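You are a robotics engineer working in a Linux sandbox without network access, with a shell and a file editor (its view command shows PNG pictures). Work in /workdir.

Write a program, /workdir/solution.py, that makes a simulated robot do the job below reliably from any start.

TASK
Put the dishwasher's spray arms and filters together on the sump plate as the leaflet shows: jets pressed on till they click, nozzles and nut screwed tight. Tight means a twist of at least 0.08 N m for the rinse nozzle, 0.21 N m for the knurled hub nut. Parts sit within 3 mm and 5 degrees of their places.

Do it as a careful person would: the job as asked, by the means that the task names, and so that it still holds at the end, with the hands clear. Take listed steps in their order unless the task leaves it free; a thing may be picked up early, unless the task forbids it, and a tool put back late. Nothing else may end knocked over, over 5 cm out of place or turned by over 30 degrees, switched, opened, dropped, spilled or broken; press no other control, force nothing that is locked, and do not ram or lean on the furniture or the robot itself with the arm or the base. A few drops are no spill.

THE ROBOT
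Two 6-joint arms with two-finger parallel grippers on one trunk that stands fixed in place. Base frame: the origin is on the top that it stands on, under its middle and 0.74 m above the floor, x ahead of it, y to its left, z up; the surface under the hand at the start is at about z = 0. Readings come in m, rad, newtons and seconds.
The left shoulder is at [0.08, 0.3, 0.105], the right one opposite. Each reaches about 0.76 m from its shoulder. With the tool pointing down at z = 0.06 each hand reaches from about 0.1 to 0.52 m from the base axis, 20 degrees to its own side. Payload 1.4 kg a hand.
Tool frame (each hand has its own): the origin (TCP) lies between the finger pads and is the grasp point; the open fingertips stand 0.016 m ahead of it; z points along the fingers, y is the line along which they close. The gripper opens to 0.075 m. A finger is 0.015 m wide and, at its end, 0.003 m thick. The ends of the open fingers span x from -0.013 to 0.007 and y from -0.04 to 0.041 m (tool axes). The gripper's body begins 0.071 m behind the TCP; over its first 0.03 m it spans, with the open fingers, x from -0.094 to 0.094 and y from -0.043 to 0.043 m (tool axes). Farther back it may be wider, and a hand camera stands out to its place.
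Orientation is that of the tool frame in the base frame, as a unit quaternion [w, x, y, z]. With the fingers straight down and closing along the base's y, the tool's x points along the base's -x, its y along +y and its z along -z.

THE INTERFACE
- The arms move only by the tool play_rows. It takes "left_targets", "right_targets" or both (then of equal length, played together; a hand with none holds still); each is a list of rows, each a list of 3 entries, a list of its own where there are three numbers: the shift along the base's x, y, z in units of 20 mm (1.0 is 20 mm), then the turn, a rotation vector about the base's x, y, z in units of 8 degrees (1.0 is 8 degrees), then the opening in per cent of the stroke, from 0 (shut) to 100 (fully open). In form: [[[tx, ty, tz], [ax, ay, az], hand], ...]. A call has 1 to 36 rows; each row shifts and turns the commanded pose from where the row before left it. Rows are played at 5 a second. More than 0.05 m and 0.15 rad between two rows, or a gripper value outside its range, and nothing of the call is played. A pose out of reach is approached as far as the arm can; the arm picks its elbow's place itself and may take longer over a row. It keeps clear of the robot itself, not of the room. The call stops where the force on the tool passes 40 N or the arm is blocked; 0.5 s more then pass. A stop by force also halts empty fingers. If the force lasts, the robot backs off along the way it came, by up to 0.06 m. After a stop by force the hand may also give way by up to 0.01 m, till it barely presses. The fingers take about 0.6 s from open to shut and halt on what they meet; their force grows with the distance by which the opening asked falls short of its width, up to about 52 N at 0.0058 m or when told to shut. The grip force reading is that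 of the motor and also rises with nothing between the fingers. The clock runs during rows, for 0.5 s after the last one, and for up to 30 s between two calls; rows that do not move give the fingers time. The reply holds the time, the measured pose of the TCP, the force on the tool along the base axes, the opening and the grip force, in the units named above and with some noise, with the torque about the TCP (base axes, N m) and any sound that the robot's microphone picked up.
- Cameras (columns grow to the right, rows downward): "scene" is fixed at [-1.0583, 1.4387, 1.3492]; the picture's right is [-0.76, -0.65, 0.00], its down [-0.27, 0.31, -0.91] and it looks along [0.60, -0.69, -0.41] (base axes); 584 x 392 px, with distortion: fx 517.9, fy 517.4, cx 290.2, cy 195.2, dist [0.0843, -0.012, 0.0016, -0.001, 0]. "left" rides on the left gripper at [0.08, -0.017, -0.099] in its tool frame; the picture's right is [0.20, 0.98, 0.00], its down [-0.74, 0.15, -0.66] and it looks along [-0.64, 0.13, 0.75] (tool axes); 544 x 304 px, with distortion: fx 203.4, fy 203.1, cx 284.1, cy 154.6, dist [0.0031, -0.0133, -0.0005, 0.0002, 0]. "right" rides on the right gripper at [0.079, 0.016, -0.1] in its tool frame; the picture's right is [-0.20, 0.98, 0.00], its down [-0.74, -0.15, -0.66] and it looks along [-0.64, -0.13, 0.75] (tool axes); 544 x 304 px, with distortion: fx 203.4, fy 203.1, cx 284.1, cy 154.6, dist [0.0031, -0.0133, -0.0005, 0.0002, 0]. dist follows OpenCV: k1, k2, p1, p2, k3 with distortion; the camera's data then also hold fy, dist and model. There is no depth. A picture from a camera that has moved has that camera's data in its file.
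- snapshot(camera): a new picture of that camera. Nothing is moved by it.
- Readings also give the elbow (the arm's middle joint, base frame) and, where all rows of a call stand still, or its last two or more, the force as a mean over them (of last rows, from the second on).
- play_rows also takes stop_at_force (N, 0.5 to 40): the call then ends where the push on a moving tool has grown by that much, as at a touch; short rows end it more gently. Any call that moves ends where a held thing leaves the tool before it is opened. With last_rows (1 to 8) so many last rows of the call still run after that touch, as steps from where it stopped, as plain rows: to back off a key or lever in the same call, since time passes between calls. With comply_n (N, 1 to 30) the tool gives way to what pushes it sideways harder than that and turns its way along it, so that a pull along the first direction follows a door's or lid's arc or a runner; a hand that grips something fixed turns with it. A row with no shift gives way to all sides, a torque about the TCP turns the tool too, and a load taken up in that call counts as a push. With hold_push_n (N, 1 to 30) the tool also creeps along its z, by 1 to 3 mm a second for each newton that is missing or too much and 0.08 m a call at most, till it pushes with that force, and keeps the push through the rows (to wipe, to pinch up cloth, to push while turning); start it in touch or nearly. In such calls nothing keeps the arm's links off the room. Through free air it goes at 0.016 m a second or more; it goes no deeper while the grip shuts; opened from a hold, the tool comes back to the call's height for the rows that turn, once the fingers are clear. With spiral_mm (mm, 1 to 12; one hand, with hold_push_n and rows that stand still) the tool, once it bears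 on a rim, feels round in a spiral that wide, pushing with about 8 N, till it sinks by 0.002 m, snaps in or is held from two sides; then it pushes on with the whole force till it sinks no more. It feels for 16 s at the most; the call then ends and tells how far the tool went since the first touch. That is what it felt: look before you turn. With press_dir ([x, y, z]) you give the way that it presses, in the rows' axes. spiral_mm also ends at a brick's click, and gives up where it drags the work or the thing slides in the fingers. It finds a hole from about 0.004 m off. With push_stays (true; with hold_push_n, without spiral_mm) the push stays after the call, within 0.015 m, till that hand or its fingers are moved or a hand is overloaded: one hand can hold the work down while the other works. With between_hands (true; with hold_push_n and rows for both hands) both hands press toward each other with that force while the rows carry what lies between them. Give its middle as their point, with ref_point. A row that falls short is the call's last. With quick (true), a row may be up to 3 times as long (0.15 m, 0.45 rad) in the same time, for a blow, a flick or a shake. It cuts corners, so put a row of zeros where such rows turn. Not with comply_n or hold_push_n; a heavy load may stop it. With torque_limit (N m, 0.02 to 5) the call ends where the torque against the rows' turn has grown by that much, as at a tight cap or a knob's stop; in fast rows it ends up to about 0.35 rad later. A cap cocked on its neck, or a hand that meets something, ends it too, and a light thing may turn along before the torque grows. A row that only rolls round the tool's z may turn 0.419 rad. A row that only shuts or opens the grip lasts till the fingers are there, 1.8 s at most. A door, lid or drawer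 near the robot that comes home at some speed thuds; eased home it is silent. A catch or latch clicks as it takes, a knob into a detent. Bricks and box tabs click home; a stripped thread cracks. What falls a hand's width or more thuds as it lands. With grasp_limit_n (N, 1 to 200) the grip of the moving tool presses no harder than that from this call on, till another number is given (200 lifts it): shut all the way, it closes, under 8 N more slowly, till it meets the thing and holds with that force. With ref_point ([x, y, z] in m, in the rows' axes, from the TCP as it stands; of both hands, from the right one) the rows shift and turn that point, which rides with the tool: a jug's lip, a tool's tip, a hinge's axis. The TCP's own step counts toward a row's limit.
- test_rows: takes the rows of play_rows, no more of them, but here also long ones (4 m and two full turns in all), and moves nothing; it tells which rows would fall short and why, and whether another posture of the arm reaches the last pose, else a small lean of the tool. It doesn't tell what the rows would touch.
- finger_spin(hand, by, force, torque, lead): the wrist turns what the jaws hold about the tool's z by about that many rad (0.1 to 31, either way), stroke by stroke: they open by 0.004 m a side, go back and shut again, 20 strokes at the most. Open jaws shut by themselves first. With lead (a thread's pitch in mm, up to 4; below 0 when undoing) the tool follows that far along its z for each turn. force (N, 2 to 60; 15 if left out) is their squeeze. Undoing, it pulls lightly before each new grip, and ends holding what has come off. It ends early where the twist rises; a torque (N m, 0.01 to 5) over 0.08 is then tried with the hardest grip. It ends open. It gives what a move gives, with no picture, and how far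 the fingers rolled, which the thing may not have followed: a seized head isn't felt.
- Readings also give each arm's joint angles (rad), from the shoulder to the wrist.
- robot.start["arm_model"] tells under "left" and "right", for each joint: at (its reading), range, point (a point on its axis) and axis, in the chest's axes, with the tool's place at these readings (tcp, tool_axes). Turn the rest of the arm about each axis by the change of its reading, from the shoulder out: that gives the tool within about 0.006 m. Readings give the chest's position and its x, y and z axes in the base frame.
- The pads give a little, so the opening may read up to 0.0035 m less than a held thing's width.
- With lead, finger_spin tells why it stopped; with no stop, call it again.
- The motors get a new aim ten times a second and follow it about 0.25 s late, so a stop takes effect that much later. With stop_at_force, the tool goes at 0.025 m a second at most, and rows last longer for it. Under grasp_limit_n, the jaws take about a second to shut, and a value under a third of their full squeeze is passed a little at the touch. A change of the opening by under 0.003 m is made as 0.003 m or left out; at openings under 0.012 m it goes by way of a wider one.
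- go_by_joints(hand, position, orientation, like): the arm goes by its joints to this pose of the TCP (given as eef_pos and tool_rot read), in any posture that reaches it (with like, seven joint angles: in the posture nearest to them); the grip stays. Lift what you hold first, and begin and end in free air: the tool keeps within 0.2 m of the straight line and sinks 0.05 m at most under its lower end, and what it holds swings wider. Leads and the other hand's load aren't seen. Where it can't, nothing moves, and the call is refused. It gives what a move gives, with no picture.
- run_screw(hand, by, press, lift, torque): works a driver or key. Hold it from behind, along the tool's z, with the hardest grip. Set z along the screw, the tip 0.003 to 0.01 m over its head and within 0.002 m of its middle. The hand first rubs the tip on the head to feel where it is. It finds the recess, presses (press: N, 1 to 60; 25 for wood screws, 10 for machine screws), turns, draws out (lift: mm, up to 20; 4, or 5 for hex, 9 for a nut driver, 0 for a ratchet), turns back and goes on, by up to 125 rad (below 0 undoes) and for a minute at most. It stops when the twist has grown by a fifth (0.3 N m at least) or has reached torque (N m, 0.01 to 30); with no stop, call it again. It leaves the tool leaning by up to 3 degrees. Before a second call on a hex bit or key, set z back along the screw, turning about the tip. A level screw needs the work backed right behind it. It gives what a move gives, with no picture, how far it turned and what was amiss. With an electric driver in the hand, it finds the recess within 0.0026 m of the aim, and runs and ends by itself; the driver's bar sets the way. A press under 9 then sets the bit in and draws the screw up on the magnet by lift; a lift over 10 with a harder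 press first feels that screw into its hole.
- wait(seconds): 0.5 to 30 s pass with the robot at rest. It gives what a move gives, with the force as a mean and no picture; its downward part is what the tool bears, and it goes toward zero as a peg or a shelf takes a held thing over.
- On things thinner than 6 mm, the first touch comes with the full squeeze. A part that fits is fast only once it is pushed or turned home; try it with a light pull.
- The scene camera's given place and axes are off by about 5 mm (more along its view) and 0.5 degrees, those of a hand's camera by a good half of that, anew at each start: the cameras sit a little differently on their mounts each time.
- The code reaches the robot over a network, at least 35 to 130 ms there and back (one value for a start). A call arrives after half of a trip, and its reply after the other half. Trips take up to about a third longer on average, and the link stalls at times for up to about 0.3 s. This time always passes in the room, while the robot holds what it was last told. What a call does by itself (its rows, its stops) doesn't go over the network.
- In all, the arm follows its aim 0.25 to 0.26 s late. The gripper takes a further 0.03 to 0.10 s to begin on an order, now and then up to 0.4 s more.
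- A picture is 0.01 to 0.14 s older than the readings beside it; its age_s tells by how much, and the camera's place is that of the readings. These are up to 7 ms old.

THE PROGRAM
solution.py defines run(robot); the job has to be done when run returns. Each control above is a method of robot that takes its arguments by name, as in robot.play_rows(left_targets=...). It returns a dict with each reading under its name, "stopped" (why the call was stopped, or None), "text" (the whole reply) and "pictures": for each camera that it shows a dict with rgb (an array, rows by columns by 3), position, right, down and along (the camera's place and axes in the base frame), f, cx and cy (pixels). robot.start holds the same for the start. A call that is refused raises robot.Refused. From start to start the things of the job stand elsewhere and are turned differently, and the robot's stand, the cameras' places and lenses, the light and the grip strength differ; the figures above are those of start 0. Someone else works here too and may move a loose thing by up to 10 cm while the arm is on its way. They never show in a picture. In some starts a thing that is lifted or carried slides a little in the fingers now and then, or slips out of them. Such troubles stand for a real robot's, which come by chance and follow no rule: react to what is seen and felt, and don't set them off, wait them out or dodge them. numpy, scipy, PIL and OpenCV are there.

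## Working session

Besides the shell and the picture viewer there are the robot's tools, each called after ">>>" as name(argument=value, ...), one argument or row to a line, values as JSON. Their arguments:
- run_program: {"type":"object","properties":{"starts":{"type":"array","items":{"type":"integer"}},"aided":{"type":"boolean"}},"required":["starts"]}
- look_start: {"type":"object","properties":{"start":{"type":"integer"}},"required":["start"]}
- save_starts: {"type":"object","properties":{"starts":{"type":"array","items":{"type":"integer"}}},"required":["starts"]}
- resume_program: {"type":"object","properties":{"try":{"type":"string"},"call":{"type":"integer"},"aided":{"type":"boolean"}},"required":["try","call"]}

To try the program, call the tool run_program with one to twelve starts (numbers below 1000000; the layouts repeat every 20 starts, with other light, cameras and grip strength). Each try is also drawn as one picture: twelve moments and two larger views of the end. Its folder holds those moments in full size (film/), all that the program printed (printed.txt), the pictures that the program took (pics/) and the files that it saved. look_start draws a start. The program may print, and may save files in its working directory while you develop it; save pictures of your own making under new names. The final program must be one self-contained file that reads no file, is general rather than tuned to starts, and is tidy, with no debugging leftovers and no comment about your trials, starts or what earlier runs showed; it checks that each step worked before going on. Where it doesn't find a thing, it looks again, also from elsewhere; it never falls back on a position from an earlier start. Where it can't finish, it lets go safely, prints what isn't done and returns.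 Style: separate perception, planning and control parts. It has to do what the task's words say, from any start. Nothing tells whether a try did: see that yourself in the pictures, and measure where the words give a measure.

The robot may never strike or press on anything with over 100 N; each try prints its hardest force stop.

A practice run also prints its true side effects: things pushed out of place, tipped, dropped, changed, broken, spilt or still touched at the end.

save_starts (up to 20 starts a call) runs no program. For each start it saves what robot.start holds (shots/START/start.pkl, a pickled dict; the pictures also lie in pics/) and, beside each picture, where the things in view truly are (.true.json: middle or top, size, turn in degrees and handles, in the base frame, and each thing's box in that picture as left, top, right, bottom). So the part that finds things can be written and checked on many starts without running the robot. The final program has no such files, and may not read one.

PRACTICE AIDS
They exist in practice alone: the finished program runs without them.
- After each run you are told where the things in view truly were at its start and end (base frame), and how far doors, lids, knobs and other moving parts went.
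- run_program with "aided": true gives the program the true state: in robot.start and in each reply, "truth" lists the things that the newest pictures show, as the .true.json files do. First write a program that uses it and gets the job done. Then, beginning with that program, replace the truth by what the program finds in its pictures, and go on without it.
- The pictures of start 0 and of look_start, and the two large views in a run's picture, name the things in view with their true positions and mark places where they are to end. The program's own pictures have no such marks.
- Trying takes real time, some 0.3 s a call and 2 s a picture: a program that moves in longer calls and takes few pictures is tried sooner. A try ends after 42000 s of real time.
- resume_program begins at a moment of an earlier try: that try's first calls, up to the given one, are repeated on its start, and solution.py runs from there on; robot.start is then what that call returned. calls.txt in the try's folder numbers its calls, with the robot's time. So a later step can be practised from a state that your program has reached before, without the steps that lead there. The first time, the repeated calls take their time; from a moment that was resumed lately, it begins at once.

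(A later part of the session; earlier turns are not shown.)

```bash
cd /workdir && cat src/30_picture.py src/40_scene.py
```

```text
# ======================================================================== perception: one picture

class Picture:
    """A hand camera's picture: its lens, its edges and its colours."""

    DIRECTIONS = 12
    BLURS = (1., 2.2, 5.)

    def __init__(self, data):
        self.rgb = data['rgb']
        self.size = np.array(self.rgb.shape[1::-1])
        self.focus, self.centre = np.float32([data['f'], data['fy']]), np.float32([data['cx'], data['cy']])
        self.distortion = [float(term) for term in data['dist']]
        axes = np.array([data['right'], data['down'], data['along']]).T
        self.read_pose = pose(Rotation.from_matrix(axes).as_matrix(), 1000 * np.array(data['position']))
        self.smooth = cv2.GaussianBlur(self.rgb.astype(np.float32), (0, 0), .5)
        self.ridge, self.angle = self._thin_edges()
        self.maps = {}

    def project(self, points):
        """The pixels of points in the camera's frame."""
        depth = np.maximum(points[..., 2], 1.)
        x, y = points[..., 0] / depth, points[..., 1] / depth
        k1, k2, p1, p2, k3 = self.distortion
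        r = np.minimum(x * x + y * y, 3.)
        gain = 1 + r * (k1 + r * (k2 + r * k3)) + 2 * p1 * y + 2 * p2 * x
        return np.stack([x * gain + p2 * r, y * gain + p1 * r], -1) * self.focus + self.centre

    def contains(self, pixels, border=4):
        return np.all((pixels > border) & (pixels < self.size - 1 - border), axis=-1)

    def _indices(self, pixels):
        columns, rows = np.moveaxis((pixels + .5).astype(np.int32), -1, 0)
        return rows.clip(0, self.size[1] - 1), columns.clip(0, self.size[0] - 1)

    def _thin_edges(self):
        """The strength, from 0 to 1, of the edge at each pixel, and the direction of its normal."""
        image = cv2.GaussianBlur(np.sqrt(self.rgb + np.float32(8)), (0, 0), .8)
        dx, dy = cv2.Sobel(image, -1, 1, 0), cv2.Sobel(image, -1, 0, 1)
        xx, yy, xy = (dx * dx).sum(2), (dy * dy).sum(2), (dx * dy).sum(2)
        strength, angle = np.sqrt(np.hypot(xx - yy, 2 * xy)), np.arctan2(2 * xy, xx - yy) / 2
        rows, columns = np.indices(strength.shape, np.float32)
        beside = [cv2.remap(strength, columns + k * np.cos(angle), rows + k * np.sin(angle), cv2.INTER_LINEAR)
                  for k in (1, -1)]
        grain = np.percentile(strength, 30)
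        return (strength >= np.maximum(*beside)) * ((strength - 2.5 * grain) / (2 + 2 * grain)).clip(0, 1), angle

    def _support_maps(self, blur):
        """For each direction, how near to an edge with that normal each pixel is, in per cent."""
        for k in range(self.DIRECTIONS):
            edges = (self.ridge * np.cos(self.angle - k * np.pi / self.DIRECTIONS) ** 12).astype(np.float32)
            near = np.minimum(2.5 * blur ** 1.15 * cv2.GaussianBlur(edges, (0, 0), blur), 1)
            yield np.rint(100 * (near - 2 * cv2.blur(edges, (31, 31)))).astype(np.int8)

    def support(self, pixels, normals, level):
        """How well, from about 0 to 1, the picture has edges at these pixels; a higher level is more lenient."""
        if level not in self.maps:
            self.maps[level] = np.array(list(self._support_maps(self.BLURS[level])))
        direction = np.rint(np.arctan2(normals[..., 1], normals[..., 0]) * self.DIRECTIONS / np.pi).astype(int)
        return self.maps[level][(direction % self.DIRECTIONS, *self._indices(pixels))] * self.contains(pixels, 1) / 100

    def _colours(self):
        """For each colour, where the picture shows it, once the camera's colour cast is taken out."""
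        image = cv2.GaussianBlur(self.smooth, (0, 0), .9) + 4
        pixels = image[::3, ::3].reshape(-1, 3)
        pixels, gains = pixels[(pixels.min(1) > 70) & (pixels.max(1) < 255)], np.ones(3)
        for limit in (.3, .2, .14):
            pale = pixels[np.ptp(pixels * gains, axis=1) < limit * pixels.max(1)]
            gains = pale.mean() / pale.mean(0) if len(pale) > 100 else gains
        red, green, blue = np.moveaxis(image * gains, 2, 0)
        high, low = np.max([red, green, blue], 0), np.min([red, green, blue], 0)
        around = cv2.medianBlur(high.clip(0, 255).astype(np.uint8), 71)
        grey = high - low < .22 * high + 6
        return dict(golden=(blue < .55 * green) & (green < red), blue=(blue > 1.5 * red) & (blue > 1.15 * green),
                    green=(green > 1.25 * red) & (green > 1.1 * blue), grey=grey, white=grey & (high > .75 * around),
                    dark=(high - low < .3 * high + 8) & (high < .75 * around))

    def has_colour(self, pixels, colour):
        if colour not in self.maps:
            self.maps.update(self._colours())
        return self.maps[colour][self._indices(pixels)]

    def nearest_edges(self, pixels, normals, reach):
        """The offset along each normal of the best edge within reach, to a fraction of a pixel, and its strength."""
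        offsets = np.arange(-np.ceil(2 * reach) - 2, np.ceil(2 * reach) + 3) / 2
        along, colours = normals[:, ::-1] * [1, -1], 0
        for shift in (-.8, 0, .8):
            grid = (pixels + shift * along)[:, None] + offsets[:, None] * normals[:, None]
            colours += cv2.remap(self.smooth, grid.astype(np.float32), None, cv2.INTER_CUBIC,
                                 borderMode=cv2.BORDER_REPLICATE) / 3
        slope = np.sqrt(((colours[:, 2:] - colours[:, :-2]) ** 2).mean(2))
        before, peak, after = slope[:, :-2], slope[:, 1:-1], slope[:, 2:]
        places = offsets[2:-2] + .25 * (before - after) / np.minimum(before - 2 * peak + after, -1e-6)
        peak = peak * ((peak >= before) & (peak > after))
        best = np.arange(len(pixels)), np.argmax(peak * np.exp(-.5 * (places / (.6 * reach)) ** 2), axis=1)
        return places[best] * (peak[best] > 0), peak[best]


# ======================================================================== perception: the scene

def spread(shift, turn):
    """Six standard deviations: of a shift (one number or three), and of a turn in degrees (likewise)."""
    return np.r_[np.broadcast_to(shift, 3), np.broadcast_to(turn, 3) * DEG]


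class Frame:
    """A pose within a parent frame, whose six errors are part of the scene's Kalman filter."""

    def __init__(self, scene, parent, local, deviation):
        self.parent, self.local, self.index = parent, local, scene.enrol(self, deviation)

    def own_pose(self, error):
        return self.local @ twist(error)

    def own_twists(self):
        return adjoint(self.pose())

    def absorb(self, error):
        self.local = self.own_pose(error)

    def pose(self, errors=None):
        """The pose in the base frame, or what it would be with these corrections."""
        own = self.own_pose(np.zeros(6) if errors is None else errors[self.index])
        return own if self.parent is None else self.parent.pose(errors) @ own

    def twists(self, size):
        """How each error of the scene moves this frame, as twists in the base frame."""
        result = np.zeros((6, size)) if self.parent is None else self.parent.twists(size)
        result[:, self.index] += self.own_twists()
        return result

    def rides_on(self, frame):
        return self is frame or (self.parent is not None and self.parent.rides_on(frame))

    @property
    def place(self):
        return self.pose()[:3, 3]


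class Joints(Frame):
    """The tool as the joint readings place it; its errors are the readings' offsets."""

    def __init__(self, scene, parent, kinematics):
        super().__init__(scene, parent, None, np.array([.5, .7, .7, 2.2, 2.2, 2.2]) * DEG)
        self.kinematics, self.posture, self.offsets = kinematics, kinematics.home, np.zeros(6)

    def own_pose(self, error):
        return self.kinematics.tool(self.posture + self.offsets + error)

    def own_twists(self):
        return adjoint(self.parent.pose()) @ self.kinematics.jacobian(self.posture + self.offsets, np.zeros(3))

    def absorb(self, error):
        self.offsets = self.offsets + error


class Thing(Frame):
    def __init__(self, scene, shape, parent=None):
        super().__init__(scene, parent, np.eye(4), spread(.01, .01))
        self.shape = shape
        self.fit, self.seen = 1., 0.    # how well it matched the last picture, and what share of it was in view


class Hand:
    """Where an arm's tool and camera truly are, given its readings."""

    WANDER = spread(.8, .25)    # the error that changes from posture to posture

    def __init__(self, scene, start, side):
        self.scene, self.side, self.kinematics = scene, side, Kinematics(start, side)
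        self.base = Frame(scene, None, np.eye(4), spread(15, (.5, .9, .3)))
        self.joints = Joints(scene, self.base, self.kinematics)
        self.flange = Frame(scene, self.joints, np.eye(4), spread((1, 1, 2), .1))
        self.tool = Frame(scene, self.flange, np.eye(4), self.WANDER)
        mount = inverse(self.kinematics.home_tool) @ Picture(start['pictures'][side]).read_pose
        self.camera = Frame(scene, self.tool, pose(place=-2 * UP) @ mount, spread(2.5, .25))
        self.gap = 1000 * start[side + '_finger_gap']
        self.fingers = Thing(scene, hand_shapes(side, self.gap)[0], self.tool)
        scene.constrain(self.tool, None, spread(3, 90))

    def follow(self, posture, gap):
        """Takes in a new reading."""
        travel = length(posture - self.joints.posture)
        if travel > 3e-4:
            kept = np.exp(-(travel + .015) / .6)
            self.tool.local = twist(kept * untwist(self.tool.local))
            self.scene.loosen(self.tool, np.sqrt(1 - kept ** 2) * self.WANDER, kept)
        self.joints.posture = posture
        if abs(gap - self.gap) > .3:
            self.gap, self.fingers.shape = gap, hand_shapes(self.side, gap)[0]

    def tool_at(self, posture):
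        """The tool's true pose at these readings."""
        return (self.base.local @ self.kinematics.tool(posture + self.joints.offsets)
                @ self.flange.local @ self.tool.local)

    def posture_for(self, goal, near=None):
        """The readings at which the tool truly is at the goal, and their margin to the joints' limits."""
        goal = inverse(self.base.local) @ goal @ inverse(self.flange.local @ self.tool.local)
        posture, found = self.kinematics.solve(goal, None if near is None else near + self.joints.offsets)
        posture = posture - self.joints.offsets
        return posture, np.where(found, self.kinematics.margin(posture), -1.)


class Sight:
    """The edges of one thing that a camera should see."""

    def __init__(self, picture, camera, shape, where, screens):
        edges = shape.edges(transform(inverse(where), camera[:3, 3]))
        relative = inverse(camera) @ where
        points = transform(relative, edges[:, :3])
        pixels = picture.project(points)
        stretch = picture.project(points + .1 * edges[:, 3:] @ relative[:3, :3].T) - pixels
        visible = ~shape.hides(*self.rays(camera, where, transform(where, edges[:, :3])))
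        whole = max(visible.sum(), 1)
        visible &= picture.contains(pixels) & (length(points[:, :2]) < 1.6 * points[:, 2]) & (length(stretch) > .01)
        for other, there in screens:
            if visible.any():
                eye, rays = self.rays(camera, there, transform(where, edges[visible, :3]))
                if length(np.cross(rays / length(rays)[:, None], eye)).min() < np.hypot(other.reach, other.height):
                    visible[visible] = ~other.hides(eye, rays, skin=-1. if other.name == 'hand' else 0.)
        self.share = visible.sum() / whole
        self.own_points, self.points = edges[visible, :3], points[visible]
        self.normals = stretch[visible, ::-1] * [1, -1] / length(stretch[visible])[:, None]
        self.weights = np.minimum(length(stretch[visible]) * 10 / 3, 1)

    @staticmethod
    def rays(camera, where, points):
        eye = transform(inverse(where), camera[:3, 3])
        return eye, transform(inverse(where), points) - eye

    def gradients(self, picture, points):
        """How far a twist of the thing, in the camera's frame, moves each edge along its normal."""
        pixels = picture.project(points)
        slopes = np.einsum('kni,ni->nk', picture.project(points + .01 * np.eye(3)[:, None]) - pixels, self.normals) * 100
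        return np.c_[slopes, np.cross(points, slopes)]

    def match(self, picture, points):
        return self.weights @ picture.support(picture.project(points), self.normals, 0) / max(self.weights.sum(), 4)


def best_shift(picture, points, normals, weights, twists, scales, random):
    """Searches a normal distribution for the motion of the points that best lays them on the picture's edges.

    One standard deviation of each unknown gives each point a twist, and moves it by about `scales` pixels.
    """
    moves = (twists[:, :3] + np.cross(twists[:, 3:], points[:, :, None], axis=1)).transpose(2, 0, 1)

    def scores(trials, level):
        pixels = picture.project(points + np.tensordot(trials, moves, 1))
        return picture.support(pixels, normals, level) @ weights - (trials ** 2).sum(-1) / 4

    effort = np.clip(np.log(np.prod(np.maximum(scales, 1))) / 5, .25, 1.5)
    trials = 1.3 * random.standard_normal((int(1500 * effort), len(scales)))
    trials = trials[np.argsort(-scores(trials, 1 + int(length(scales) > 12)))]
    for step, level, keep in ((3, 1, 48), (2, 1, 36), (1.4, 1, 24), (1.4, 1, 16), (1, 0, 12), (.7, 0, 6), (.5, 0, 4)):
        trials = trials[:int(np.ceil(keep * effort)), None]
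        tries = random.standard_normal((len(trials), int(100 / keep ** .5), len(scales)))
        tries *= np.minimum(step / scales, .6) * (random.random(tries.shape) < 2.5 / len(scales))
        trials = np.concatenate([trials, trials + tries], axis=1)
        score = scores(trials, level)
        trials = trials[np.arange(len(trials)), score.argmax(1)][np.argsort(-score.max(1))]
    return trials[0]


class Scene:
    """A Kalman filter over the poses of all things and the errors of both arms."""

    def __init__(self, start):
        self.frames, self.things, self.covariance = [], [], np.zeros((0, 0))
        self.random = np.random.default_rng(0)
        self.hands = {side: Hand(self, start, side) for side in ('left', 'right')}

    @property
    def size(self):
        return len(self.covariance)

    def remember(self):
        """The present state, for `recall` to return to."""
        return self.covariance.copy(), list(self.things), [(frame, dict(vars(frame))) for frame in self.frames]

    def recall(self, memory):
        covariance, things, states = memory
        self.covariance, self.things, self.frames = covariance.copy(), list(things), [frame for frame, _ in states]
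        for frame, state in states:
            vars(frame).update(state)

    def enrol(self, frame, deviation):
        index = slice(self.size, self.size + 6)
        self.covariance = np.pad(self.covariance, (0, 6))
        self.covariance[index, index] = np.diag(deviation ** 2)
        self.frames.append(frame)
        return index

    def stand(self, thing, where, deviation, seen_from):
        """Takes a thing to stand here, as it was seen from a frame whose own place is less certain."""
        self.put(thing, None, where, deviation * [0, 0, 1, 1, 1, 0] + spread((40, 40, 0), (0, 0, 20)))
        self.constrain(thing, seen_from, deviation + spread((0, 0, 99), (99, 99, 0)))
        if thing not in self.things:
            self.things.append(thing)

    def lose(self, thing):
        """The thing is not where it was thought to be; that place is kept as the first to search."""
        self.reparent(thing, None)
        self.things.remove(thing)

    def loosen(self, frame, deviation, kept=1., axes=np.eye(4)):
        """Makes a frame's pose less certain, as when it may have moved along and about these axes of its own."""
        self.covariance[frame.index] *= kept
        self.covariance[:, frame.index] *= kept
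        self.covariance[frame.index, frame.index] += (adjoint(axes) * deviation) @ (adjoint(axes) * deviation).T

    def relative_twists(self, frame, reference):
        twists = frame.twists(self.size) - (0 if reference is None else reference.twists(self.size))
        return adjoint(inverse(frame.pose())) @ twists

    def constrain(self, frame, reference, deviation, miss=np.zeros(6)):
        """Takes in that a frame's pose relative to another is off by `miss`, give or take the deviation."""
        rows = self.relative_twists(frame, reference)
        gain = self.covariance @ rows.T @ np.linalg.inv(rows @ self.covariance @ rows.T + np.diag(deviation ** 2))
        self.covariance = self.covariance - gain @ rows @ self.covariance
        self._correct(gain @ miss)

    def reparent(self, thing, parent):
        """From now on the thing moves with another frame."""
        change = np.eye(self.size)
        change[thing.index] = self.relative_twists(thing, parent)
        self.covariance = change @ self.covariance @ change.T
        thing.local = thing.pose() if parent is None else inverse(parent.pose()) @ thing.pose()
        thing.parent = parent

    def put(self, thing, parent, local, deviation):
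        """Forgets where the thing was, and takes it to be here."""
        thing.parent, thing.local = parent, local
        self.loosen(thing, deviation, kept=0.)

    def _correct(self, errors):
        for frame in self.frames:
            frame.absorb(errors[frame.index])

    def floor(self, points):
        """The points, set down on the table, a tray or the plate."""
        result = np.asarray(points) * [1., 1, 0]
        for thing in self.things:
            if thing.shape in FLOORS:
                inside = np.abs(transform(inverse(thing.pose()), result)) < thing.shape.box[1]
                result[..., 2] += FLOORS[thing.shape] * inside[..., :2].all(-1)
        return result

    def _sights(self, picture, hand, things, errors):
        camera = hand.camera.pose(errors)
        screens = {thing: (thing.shape, thing.pose(errors))
                   for thing in self.things + [hand.fingers for hand in self.hands.values()]}
        sights = {}
        for thing in things:
            others = [screen for other, screen in screens.items() if other is not thing and other.shape is not TRAY]
            sight = Sight(picture, camera, *screens[thing], others)
            if sight.weights.sum() > 3:
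                sights[thing] = sight
        return sights

    def _align(self, picture, sights, twists):
        """Coarse corrections, sought along the few directions in which the picture may differ most."""
        values, vectors = np.linalg.eigh(self.covariance)
        root = vectors * np.sqrt(values.clip(0))
        effect = np.zeros((self.size, self.size))
        for thing, sight in sights.items():
            rows = sight.gradients(picture, sight.points) * np.sqrt(sight.weights / sight.weights.sum())[:, None]
            effect += (twists[thing] @ root).T @ (rows.T @ rows) @ twists[thing] @ root
        values, vectors = np.linalg.eigh(effect / np.sqrt(max(len(sights), 1)))
        large = np.flatnonzero(values > .12)[-10:]
        if values[-1] < .4:
            return np.zeros(self.size)
        modes, scales = root @ vectors[:, large], np.sqrt(values[large])
        samples = []
        for thing, sight in sights.items():
            every = slice(0, None, 1 + len(sight.points) // (900 // (len(sights) + 5)))
            weights = sight.weights[every] * 4 * np.sqrt(sight.weights.sum()) / sight.weights[every].sum()
            samples.append((sight.points[every], sight.normals[every], weights,
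                            np.repeat([twists[thing] @ modes], len(weights), axis=0)))
        return modes @ best_shift(picture, *map(np.concatenate, zip(*samples)), scales, self.random)

    def _refine(self, picture, hand, sights, twists, errors):
        """Fine corrections, their covariance, and how well each thing then matches."""
        for reach in (3, 2.5, 2, 2, 1.5, 1.5):
            information, pull, fits = np.zeros((self.size, self.size)), np.zeros(self.size), {}
            camera = inverse(hand.camera.pose(errors))
            for thing, sight in sights.items():
                points = transform(camera @ thing.pose(errors), sight.own_points)
                offsets, strength = picture.nearest_edges(picture.project(points), sight.normals, reach)
                weights = sight.weights * np.minimum(strength / 10, 1) ** 2 / (1 + (3 * offsets / reach) ** 2) ** 2
                fits[thing] = sight.match(picture, points)
                trust = np.clip(fits[thing] / .15 - .7, 0 if reach < 2.5 else .5, 1)
                weights *= trust * min(1, 2 / np.sqrt(weights.sum() + 1e-9)) / .3 ** 2
                rows = sight.gradients(picture, points)
                information += twists[thing].T @ (rows.T @ (rows * weights[:, None])) @ twists[thing]
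                pull += twists[thing].T @ (rows.T @ (weights * offsets))
            covariance = np.linalg.solve(np.eye(self.size) + self.covariance @ information, self.covariance)
            errors = covariance @ (pull + information @ errors)
        return errors, (covariance + covariance.T) / 2, fits

    def observe(self, picture, hand, attempts=1):
        """Fits the things to a picture from this hand, and notes on each how well it matched."""
        things = self.things + [hand.fingers]
        expected = self._sights(picture, hand, things, None)
        to_camera, camera_twists = adjoint(inverse(hand.camera.pose())), hand.camera.twists(self.size)
        twists = {thing: to_camera @ (thing.twists(self.size) - camera_twists) for thing in things}
        results = []
        for _ in range(attempts):
            errors = self._align(picture, expected, twists)
            sights = self._sights(picture, hand, things, errors) if errors.any() else expected
            errors, covariance, fits = self._refine(picture, hand, sights, twists, errors)
            merit = sum(fit * np.sqrt(sights[thing].weights.sum()) for thing, fit in fits.items())
            results.append((merit, errors, covariance, fits, sights))
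        _, errors, self.covariance, fits, sights = max(results, key=lambda result: result[0])
        self._correct(errors)
        for thing in things:
            thing.fit, thing.seen = (fits[thing], sights[thing].share) if thing in sights else (thing.fit, 0.)

    def reconsider(self, picture, hand, thing, deviation, axes=np.eye(4)):
        """Takes a thing to have moved within the deviation, if it then matches the picture clearly better."""
        before, fit = self.remember(), thing.fit
        self.loosen(thing, deviation, axes=axes)
        self.observe(picture, hand, attempts=3)
        if thing.fit < max(fit + .07, .22):
            self.recall(before)
```

```bash
cd /workdir && cat src/50_finder.py src/60_planner.py
```

```text
# ======================================================================== perception: finding things

class View:
    """A picture of what lies within the radius of a point, searched for shapes that stand upright."""

    TILE = 120.     # within so wide a square a shape's outline changes little

    def __init__(self, picture, hand, centre, radius):
        self.scene, self.picture, self.hand, self.centre, self.radius = hand.scene, picture, hand, centre, radius
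        self._camera, self._tool = (inverse(hand.base.pose()) @ frame.pose() for frame in (hand.camera, hand.tool))
        self._fingers = hand.fingers.shape

    @property
    def camera(self):
        return self.hand.base.pose() @ self._camera

    @property
    def fingers(self):
        return self._fingers, self.hand.base.pose() @ self._tool

    def shows(self, points):
        points = transform(inverse(self.camera), points)
        return self.picture.contains(self.picture.project(points)) & (length(points[..., :2]) < 1.6 * points[..., 2])

    def _scores(self, shape, places, yaws, edges, level):
        """How well the edges and the colour of the shape match at each of these places."""
        view = inverse(self.camera)
        turns = np.swapaxes(view[:3, :3] @ Rotation.from_rotvec(yaws[:, None] * UP).as_matrix(), 1, 2).astype(np.float32)
        origins, edges = transform(view, places)[:, None].astype(np.float32), edges.astype(np.float32)
        points = edges[:, :3] @ turns + origins
        pixels = self.picture.project(points)
        along = self.picture.project(points + .2 * edges[:, 3:] @ turns) - pixels
        matches = self.picture.support(pixels, along[..., ::-1] * [1, -1], level).mean(1)
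        patch = self.picture.project(shape.patch @ turns + origins)
        return matches * (.25 + .75 * self.picture.has_colour(patch, shape.colour).mean(1))

    def _outline(self, shape, where, count):
        """Some of the edges that the shape shows at this pose."""
        eye = transform(inverse(where), self.camera[:3, 3])
        edges = shape.edges(eye)
        edges = edges[~shape.hides(eye, edges[:, :3] - eye)]
        return edges[np.linspace(0, len(edges) - 1, min(count, len(edges))).astype(int)]

    def _sweep(self, shape, places):
        """Scores the shape at places that lie close together, in all its turns: rows of score, place and turn."""
        large, centre = shape.reach > 50, places.mean(0)
        bearings = np.arctan2(*(np.vstack([places, centre]) - self.camera[:3, 3]).T[1::-1])
        swing = (bearings[:-1] - bearings[-1]) * (not large)
        for yaw in np.arange(0, shape.period or 1e-3, (4 if large else 20) * DEG):
            edges = self._outline(shape, upright(*centre, yaw), 90 if large else 50)
            yield np.c_[self._scores(shape, places, yaw + swing, edges, 1 + large), places, yaw + swing]

    def polish(self, shape, where):
        """The best pose near a rough one."""
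        edges = self._outline(shape, where, 150)
        size = np.array([1, 1, 0, bool(shape.period) / shape.reach]) * (4 if shape.reach > 50 else 1.5)
        best = np.r_[where[:3, 3], yaw_of(where)]
        for level, scale in ((1, 1), (1, .6), (0, .4), (0, .2)):
            trials = best + self.scene.random.standard_normal((120, 4)) * size * scale
            best = trials[np.argsort(-self._scores(shape, trials[:, :3], trials[:, 3], edges, level))[:6]].mean(0)
        return upright(*best)

    def rate(self, shape, where, screens=()):
        """How well, from about 0 to 1, the shape matches at this pose, and how much of it can be seen there."""
        sight = Sight(self.picture, self.camera, shape, where, [self.fingers, *screens])
        patch = transform(where, shape.patch)
        patch = patch[self.shows(patch) & ~self.fingers[0].hides(*Sight.rays(self.camera, self.fingers[1], patch))]
        colours = self.picture.has_colour(self.picture.project(transform(inverse(self.camera), patch)), shape.colour)
        return sight.match(self.picture, sight.points) * min(1, .2 + colours.sum() / max(len(colours), 1)), sight.share

    def find(self, shape, count):
        """The likeliest poses of the shape."""
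        steps = np.arange(-self.radius, self.radius + 1, 7. if shape.reach > 50 else 2.)
        places = np.stack(np.meshgrid(steps, steps, 0), -1).reshape(-1, 3)
        places = self.scene.floor(self.centre + places[length(places) <= self.radius]) * [1, 1, shape not in FLOORS]
        places = places[self.shows(places + shape.height / 2 * UP)]
        if shape.colour != 'grey':
            spots = transform(inverse(self.camera), places[:, None] + shape.patch[::2] * [shape.reach < 50, 1, 1])
            places = places[self.picture.has_colour(self.picture.project(spots), shape.colour).mean(1) > .3]
        tiles = np.floor((places - self.centre) / self.TILE + .5) @ [100, 1, 0]
        grid = np.vstack([np.zeros((0, 5))] + [rows[rows[:, 0] > .08] for tile in np.unique(tiles)
                                               for rows in self._sweep(shape, places[tiles == tile])])
        found = []
        while len(grid) and len(found) < count:
            best = grid[grid[:, 0].argmax(), 1:]
            found.append(self.polish(shape, upright(*best)))
            turned = np.abs(wrap(grid[:, 4] - best[3], shape.period or 1)) * shape.reach
            grid = grid[np.maximum(length(grid[:, 1:4] - best[:3]), turned) > min(shape.reach, 16)]
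        return found


def overlaps(shape, where, other, there):
    """Whether two shapes at these poses would stand in each other's way."""
    if length(where[:2, 3] - there[:2, 3]) > shape.reach + other.reach:
        return False
    if length(where[:3, 3] - there[:3, 3]) < 8:
        return True
    inner = transform(inverse(there) @ where, np.vstack([shape.points * [.8, .8, 1], shape.patch]))
    outer = transform(inverse(where) @ there, np.vstack([other.points * [.8, .8, 1], other.patch]))
    return min(other.distance(inner).min(), shape.distance(outer).min()) < -.5


def anchor(view, thing, unmoved):
    """Finds the plate or a tray in one picture, and by it the camera's place. Returns whether it is sure.

    A thing that is unmoved since the other hand saw it also tells how the two arms stand to each other.
    """
    scene, hand, shape = view.scene, view.hand, thing.shape
    others = [(other.shape, other.pose()) for other in scene.things if other.shape in FLOORS and other is not thing]
    poses = [where for where in view.find(shape, 10)
             if not any(overlaps(shape, where, *other) for other in others)]
    before, deviation, results = scene.remember(), spread((12, 12, .1), (.05, .05, 4)), []
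    for where in sorted(poses, key=lambda where: -np.prod(view.rate(shape, where)))[:6]:
        miss = untwist(inverse(thing.pose()) @ where)
        if unmoved and length(miss[:2]) < 45 and abs(miss[5]) < 8 * DEG:
            scene.constrain(thing, hand.camera, deviation + spread((0, 0, 99), (99, 99, 0)), miss)
        else:
            scene.stand(thing, where, deviation, hand.camera)
        for attempts in (2, 1):
            scene.observe(view.picture, hand, attempts)
        if thing.fit > .43 and thing.seen > .55:
            results.append((thing.fit * np.sqrt(thing.seen), scene.remember()))
        scene.recall(before)
    if results:
        scene.recall(max(results, key=lambda result: result[0])[1])
    return bool(results)


class Find:
    """A place where a shape may be, rated over all the views that show it."""

    def __init__(self, shape, where, views, screens):
        self.shape, sightings = shape, []
        for view in views:
            if view.shows(transform(where, shape.patch)).any():
                there = view.polish(shape, where)
                match, share = view.rate(shape, there, screens)
                nearness = min(1, 330 / length(view.camera[:3, 3] - there[:3, 3]))
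                sightings.append((match, (share * nearness) ** 2, there, view.hand))
        self.evidence = sum(weight for _, weight, *_ in sightings)
        self.rating = sum(match * weight for match, weight, *_ in sightings) / (self.evidence + .5)
        *_, self.pose, self.hand = max(sightings, key=lambda each: each[0] * each[1], default=(where, None))


def search(views, shapes, known):
    """The places where these shapes may be, clear of the known ones: for each, the best find of each shape."""
    finds = []
    for shape in dict.fromkeys(shapes):
        poses = []
        for where in (where for view in views for where in view.find(shape, shapes.count(shape) + 5)):
            again = any(length(where[:3, 3] - there[:3, 3]) < 6 and
                        abs(wrap(yaw_of(where) - yaw_of(there), shape.period or 1e-3)) * shape.reach < 6 for there in poses)
            if not again and not any(overlaps(shape, where, *other) for other in known):
                poses.append(where)
        finds += [Find(shape, where, views, known) for where in poses]
    places = {}
    for find in sorted(finds, key=lambda find: -find.rating):
        best = next((best for best in places if overlaps(find.shape, find.pose, best.shape, best.pose)), find)
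        places.setdefault(best, {}).setdefault(find.shape, find)
    return list(places.values())


def identify(scene, views, things):
    """Enters into the scene those of the missing things that the views show."""
    known = [(thing.shape, thing.pose()) for thing in scene.things if thing.shape is not TRAY]
    places = search(views, [thing.shape for thing in things], known)
    ratings = np.array([[place[thing.shape].rating if thing.shape in place else 0 for place in places]
                        for thing in things])
    for row, column in zip(*linear_sum_assignment(ratings, maximize=True)):
        if ratings[row, column] > .24:
            find = places[column][things[row].shape]
            deviation = spread((2.5, 2.5, .3), (.1, .1, min(15, 200 / find.shape.reach) * bool(find.shape.period)))
            scene.stand(things[row], find.pose, deviation + 1e-4, find.hand.base)


# ======================================================================== planning

PAD = np.array([1., 0., 8.])    # where the pads hold a part, in the tool frame


def tool_pose(point, heading, lean):
    """The tool with its pads at the point, closing level, and leaning toward the heading. Takes arrays too."""
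    heading, lean = np.broadcast_arrays(heading, lean)
    turn = Rotation.from_euler('ZY', np.stack([heading, np.pi - lean], -1).reshape(-1, 2)).as_matrix()
    result = np.zeros((*heading.shape, 4, 4))
    result[..., :3, :3], result[..., 3, 3] = turn.reshape(*heading.shape, 3, 3), 1
    result[..., :3, 3] = point - result[..., :3, :3] @ PAD
    return result


def heading_of(tool):
    return np.arctan2(-tool[..., 0, 1], tool[..., 1, 1])


def lean_of(tool):
    return np.arctan2(-tool[..., 2, 0], -tool[..., 2, 2])


def shifted(poses, shift):
    result = np.array(poses)
    result[..., :3, 3] += shift
    return result


class Grip:
    """How a kind of part is held: its width, how high the fingertips end, and how its flats repeat."""

    def __init__(self, width, tips, period=0.):
        self.width, self.tips, self.period, self.opening = width, tips, period, width + 13

    def tools(self, where, heading, lean):
        height = self.tips + (FINGERTIP - PAD[2]) * np.cos(lean) + (7 - PAD[0]) * np.abs(np.sin(lean))
        return where @ tool_pose(np.multiply.outer(height, UP), heading - yaw_of(where), lean)

    def headings(self, where):
        return yaw_of(where) + np.arange(0, 2 * np.pi - 1e-6, self.period or 15 * DEG)


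GRIPS = {CUP: Grip(15.2, 31), PIPE: Grip(23.2, 74), BUSH: Grip(31.8, 3), WASH_ARM: Grip(39.6, 3, np.pi),
         JET: Grip(15.8, 3), SLEEVE: Grip(25.2, 9), RINSE_ARM: Grip(29, 2.5, np.pi),
         NOZZLE: Grip(16.9, 2.5, np.pi / 3), COLLAR: Grip(27.6, 1.5), NUT: Grip(31, 4)}


class Thread:
    """How a part is screwed on. The twists are in newton metres beyond the joints' friction."""

    START = 40 * DEG    # the turn with which it takes hold

    def __init__(self, turns, push, snug, tight, step):
        self.turn, self.push, self.snug, self.tight, self.step = turns * 2 * np.pi, push, snug, tight, step


THREADS = {NOZZLE: Thread(3, push=1, snug=.12, tight=.18, step=2 * DEG),
           NUT: Thread(6, push=3, snug=.18, tight=.34, step=1.5 * DEG)}


class Seat:
    """Where a part belongs: a pose on another thing.

    On its way down the part can catch at the heights of the `ledges`, and it stays at `rest` until it is fastened.
    The hand takes it down to `low`. A seat on a spray arm has that arm's own seat as its `carrier`.
    """

    def __init__(self, shape, on, local, ledges, rest=0., low=-3., carrier=None):
        self.shape, self.on, self.local, self.carrier = shape, on, local, carrier
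        self.ledges, self.entry, self.rest, self.low = ledges, ledges[0], rest, low
        self.clear()

    def clear(self):
        self.part, self.fastened, self.turned, self.jammed_at = None, False, 0., np.inf

    def pose(self):
        return self.on.pose() @ self.local

    @property
    def misalignment(self):
        """How far the spray arm on this seat has to turn to point the right way."""
        return wrap(yaw_of(self.local) - yaw_of(self.part.local), np.pi)


class Plan:
    """Which hand takes a part, how it leans, and its headings when taking and when fitting the part.

    To screw, the hand turns from `swing` on one side of the fitting heading to as far on the other.
    """

    def __init__(self, cost, part, side, lean, taking, fitting, swing=0.):
        self.cost, self.part, self.side = cost, part, side
        self.lean, self.taking, self.fitting, self.swing = lean, taking, fitting, swing

    def resembles(self, other):
        return self.side == other.side and self.swing == other.swing and abs(self.lean - other.lean) < 8 * DEG


class Planner:
    LEANS = np.arange(0, 51, 5) * DEG
    STEP = 10 * DEG
    ROOM = 18.  # kept from everything on the way
    SIGHTLINE = rotation([0, -25 * DEG, 0]) @ UP    # in the tool frame; the camera sees past the fingers this way

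    def __init__(self, scene):
        self.scene, self.keep_out = scene, (UNSEEN, np.eye(4))

    def clearance(self, hand, tools, gap, ignoring=(), loaded=False):
        """How near the hand, and what it holds if loaded, comes to anything at each of these poses."""
        shape = hand_shapes(hand.side, gap)[1]
        load = [thing for thing in self.scene.things if thing.rides_on(hand.tool)]
        bodies = [(shape, tools)] + [(thing.shape, tools @ thing.local) for thing in load if loaded]
        obstacles = [self.keep_out] + [(thing.shape, thing.pose()) for thing in self.scene.things
                                       if thing not in load and thing not in ignoring]
        obstacles += [(hand_shapes(other.side, other.gap)[1], other.tool.pose())
                      for other in self.scene.hands.values() if other is not hand and loaded]
        obstacles += [(SHOULDER, upright(*other.kinematics.base[:2])) for other in self.scene.hands.values()]
        result = np.full(len(tools), 60.)
        for body, poses in bodies:
            points = body.points @ np.swapaxes(poses[:, :3, :3], 1, 2) + poses[:, None, :3, 3]
            result = np.minimum(result, points[..., 2].min(1))
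            low, high = points.min(1), points.max(1)
            for obstacle, where in obstacles:
                others = transform(where, obstacle.points)
                near = np.all((others.min(0) < high + 25) & (others.max(0) > low - 25), axis=1)
                if near.any():
                    inward = obstacle.distance(transform(inverse(where), points[near])).min(1)
                    outward = body.distance((others - poses[near, None, :3, 3]) @ poses[near, :3, :3]).min(1)
                    result[near] = np.min([result[near], inward, outward], axis=0)
        return result

    def _costs(self, hand, tools, rises, gap, ignoring=(), least_room=.5):
        """What speaks against each tool pose, which must also be reached when risen by each of the rises."""
        postures, margins = hand.posture_for(np.array([shifted(tools, rise * UP) for rise in rises]))
        margins, costs = margins.min(0), np.full(len(tools), np.inf)
        reach = length(tools[:, :2, 3] - hand.kinematics.base[:2])
        able = margins > 3 * DEG
        if able.any():
            room = self.clearance(hand, shifted(tools[able], rises[0] * UP), gap, ignoring)
            costs[able] = (np.where(room > least_room, 3 / room.clip(.5, 10), np.inf) + 15 * DEG / margins[able].clip(0, .35)
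                           + .5 * postures[0, able, 5] ** 2 + (reach[able] / 400) ** 2)
        return costs + (lean_of(tools) / (28 * DEG)) ** 2

    def _best_headings(self, hand, part, where, rises, swing=0.):
        """For each lean, the cost of holding the part at this pose with the best heading, and that heading."""
        grip, steps = GRIPS[part.shape], round(swing / self.STEP)
        headings = np.arange(0, 2 * np.pi - 1e-6, self.STEP) if swing else grip.headings(where)
        heading, lean = (each.ravel() for each in np.meshgrid(headings, self.LEANS))
        costs = self._costs(hand, grip.tools(where, heading, lean), rises, grip.opening, [part], 3. if swing else .5)
        costs = np.mean([np.roll(costs.reshape(len(self.LEANS), -1), k, 1) for k in range(-steps, steps + 1)], axis=0)
        return costs.min(1), headings[costs.argmin(1)]

    def _plans(self, part, side, costs, takings, fittings, swing=0.):
        return [Plan(cost, part, side, *rest, swing) for cost, *rest in zip(costs, self.LEANS, takings, fittings)
                if np.isfinite(cost)]

    def bringings(self, parts, seat):
        """The ways to bring one of these parts to the seat."""
        swing, plans = Thread.START / 2 * (seat.shape in THREADS), []
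        for side, hand in self.scene.hands.items():
            fitting_costs, fittings = self._best_headings(hand, parts[0], seat.pose(),
                                                          (max(seat.low, 0), seat.entry + 12), swing)
            for part in parts:
                costs, takings = self._best_headings(hand, part, part.pose(), (1.5, 30))
                plans += self._plans(part, side, costs + fitting_costs, takings, fittings, swing)
        return plans

    def fastenings(self, seat):
        """The ways to press or screw the part on this seat. Every stroke begins with the fingers on two flats."""
        swings, plans = {60 * DEG: 0, 30 * DEG: 3} if seat.shape in THREADS else {0: 0}, []
        for (side, hand), (swing, extra) in product(self.scene.hands.items(), swings.items()):
            costs, fittings = self._best_headings(hand, seat.part, seat.pose(), (seat.low, 25), swing)
            takings = fittings + swing - (fittings + swing - yaw_of(seat.part.pose())) % (GRIPS[seat.shape].period or 1e-9)
            plans += self._plans(seat.part, side, costs + extra, takings, fittings, swing)
        return plans

    def nudges(self, seats, axis, angle):
        """The ways to turn a spray arm about its axis with the fingers around the part on one of these seats."""
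        plans = []
        for seat, (side, hand) in ((seat, each) for seat in seats for each in self.scene.hands.items()):
            grip, riders = GRIPS[seat.shape], [thing for thing in self.scene.things if thing.rides_on(seat.on)]
            along = yaw_of(seat.pose()) + np.array([-25, 0, 25, 155, 180, 205]) * DEG
            heading, lean = (each.ravel() for each in np.meshgrid(along, self.LEANS))
            tools = grip.tools(seat.pose(), heading, lean)
            costs = (self._costs(hand, tools, (0, 30), grip.opening, [seat.part])
                     + self._costs(hand, turned(tools, axis, angle * UP), (0, 30), grip.opening, riders))
            plans += [Plan(cost, seat.part, side, *rest) for cost, *rest in zip(costs, lean, heading, heading + angle)
                      if np.isfinite(cost)]
        return plans

    def views(self, hand, point):
        """Tool poses from which the camera looks down on the point, each from another side."""
        heading, lean, height = (each.ravel() for each in np.meshgrid(
            np.arange(24) * 15 * DEG, np.arange(0, 31, 10) * DEG, point[2] + np.array([135, 180])))
        tools = tool_pose(np.multiply.outer(height, UP), heading, lean)
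        eyes, rays = (tools @ hand.camera.local)[:, :3, 3], tools[:, :3, :3] @ self.SIGHTLINE
        tools = shifted(tools, point - eyes - rays * ((point[2] - eyes[:, 2]) / rays[:, 2])[:, None])
        costs = self._costs(hand, tools, (0,), hand.gap, least_room=self.ROOM) + (height < point[2] + 150) * .3
        costs[length(tools[:, :2, 3] - hand.kinematics.base[:2]) < 140] = np.inf
        while np.isfinite(costs).any():
            best = costs.argmin()
            yield tools[best]
            costs += 3 * np.exp(-(wrap(heading - heading[best]) / (35 * DEG)) ** 2)
            costs[best] = np.inf

    def _detours(self, hand, posture):
        """The posture itself, and others above it and nearer to the shoulder."""
        tool = hand.tool_at(posture)
        point, heading, lean = transform(tool, PAD), heading_of(tool), lean_of(tool)
        inward = np.r_[hand.kinematics.base[:2] - point[:2], 0]
        detours = [posture]
        for rise, back in ((20, 0), (45, 0), (80, 0), (120, 0), (170, 0), (40, .2), (90, .2), (150, .3)):
            tools = tool_pose(point + rise * UP + back * inward, heading, lean + np.arange(0, 41, 8) * DEG)
            postures, margins = hand.posture_for(tools, np.tile(posture, (len(tools), 1)))
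            detours += list(postures[margins > DEG][:1])
        return detours

    def path(self, hand, goal):
        """Postures through which the hand, with what it holds, gets to the goal posture untouched."""
        start = hand.joints.posture
        ends = hand.tool_at(np.array([start, goal]))
        end_room = self.clearance(hand, ends, hand.gap, loaded=True)
        known = {}

        def is_free(a, b, growth):
            """Whether the room along a stretch grows by so much with the distance from the path's ends."""
            key = a.tobytes() + b.tobytes()
            if key not in known:
                tools = hand.tool_at(np.linspace(a, b, int(length(b - a) / .03) + 3))
                known[key] = (length(tools[:, None, :3, 3] - ends[:, :3, 3]),
                              self.clearance(hand, tools, hand.gap, loaded=True))
            distances, room = known[key]
            return np.all(room >= (end_room - 1 + growth * distances).min(1).clip(None, self.ROOM))

        routes = [(start, a, b, goal) for a in self._detours(hand, start) for b in self._detours(hand, goal)]
        routes.sort(key=lambda route: length(np.diff(route, axis=0)).sum())
        for growth, route in product((.15, .06, .02), routes):
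            if all(is_free(route[i], route[i + 1], growth) for i in (0, 2, 1)):
                return [b for a, b in zip(route, route[1:]) if a is not b] or [goal]
        raise Trouble('there is no free way for the %s hand' % hand.side)
```

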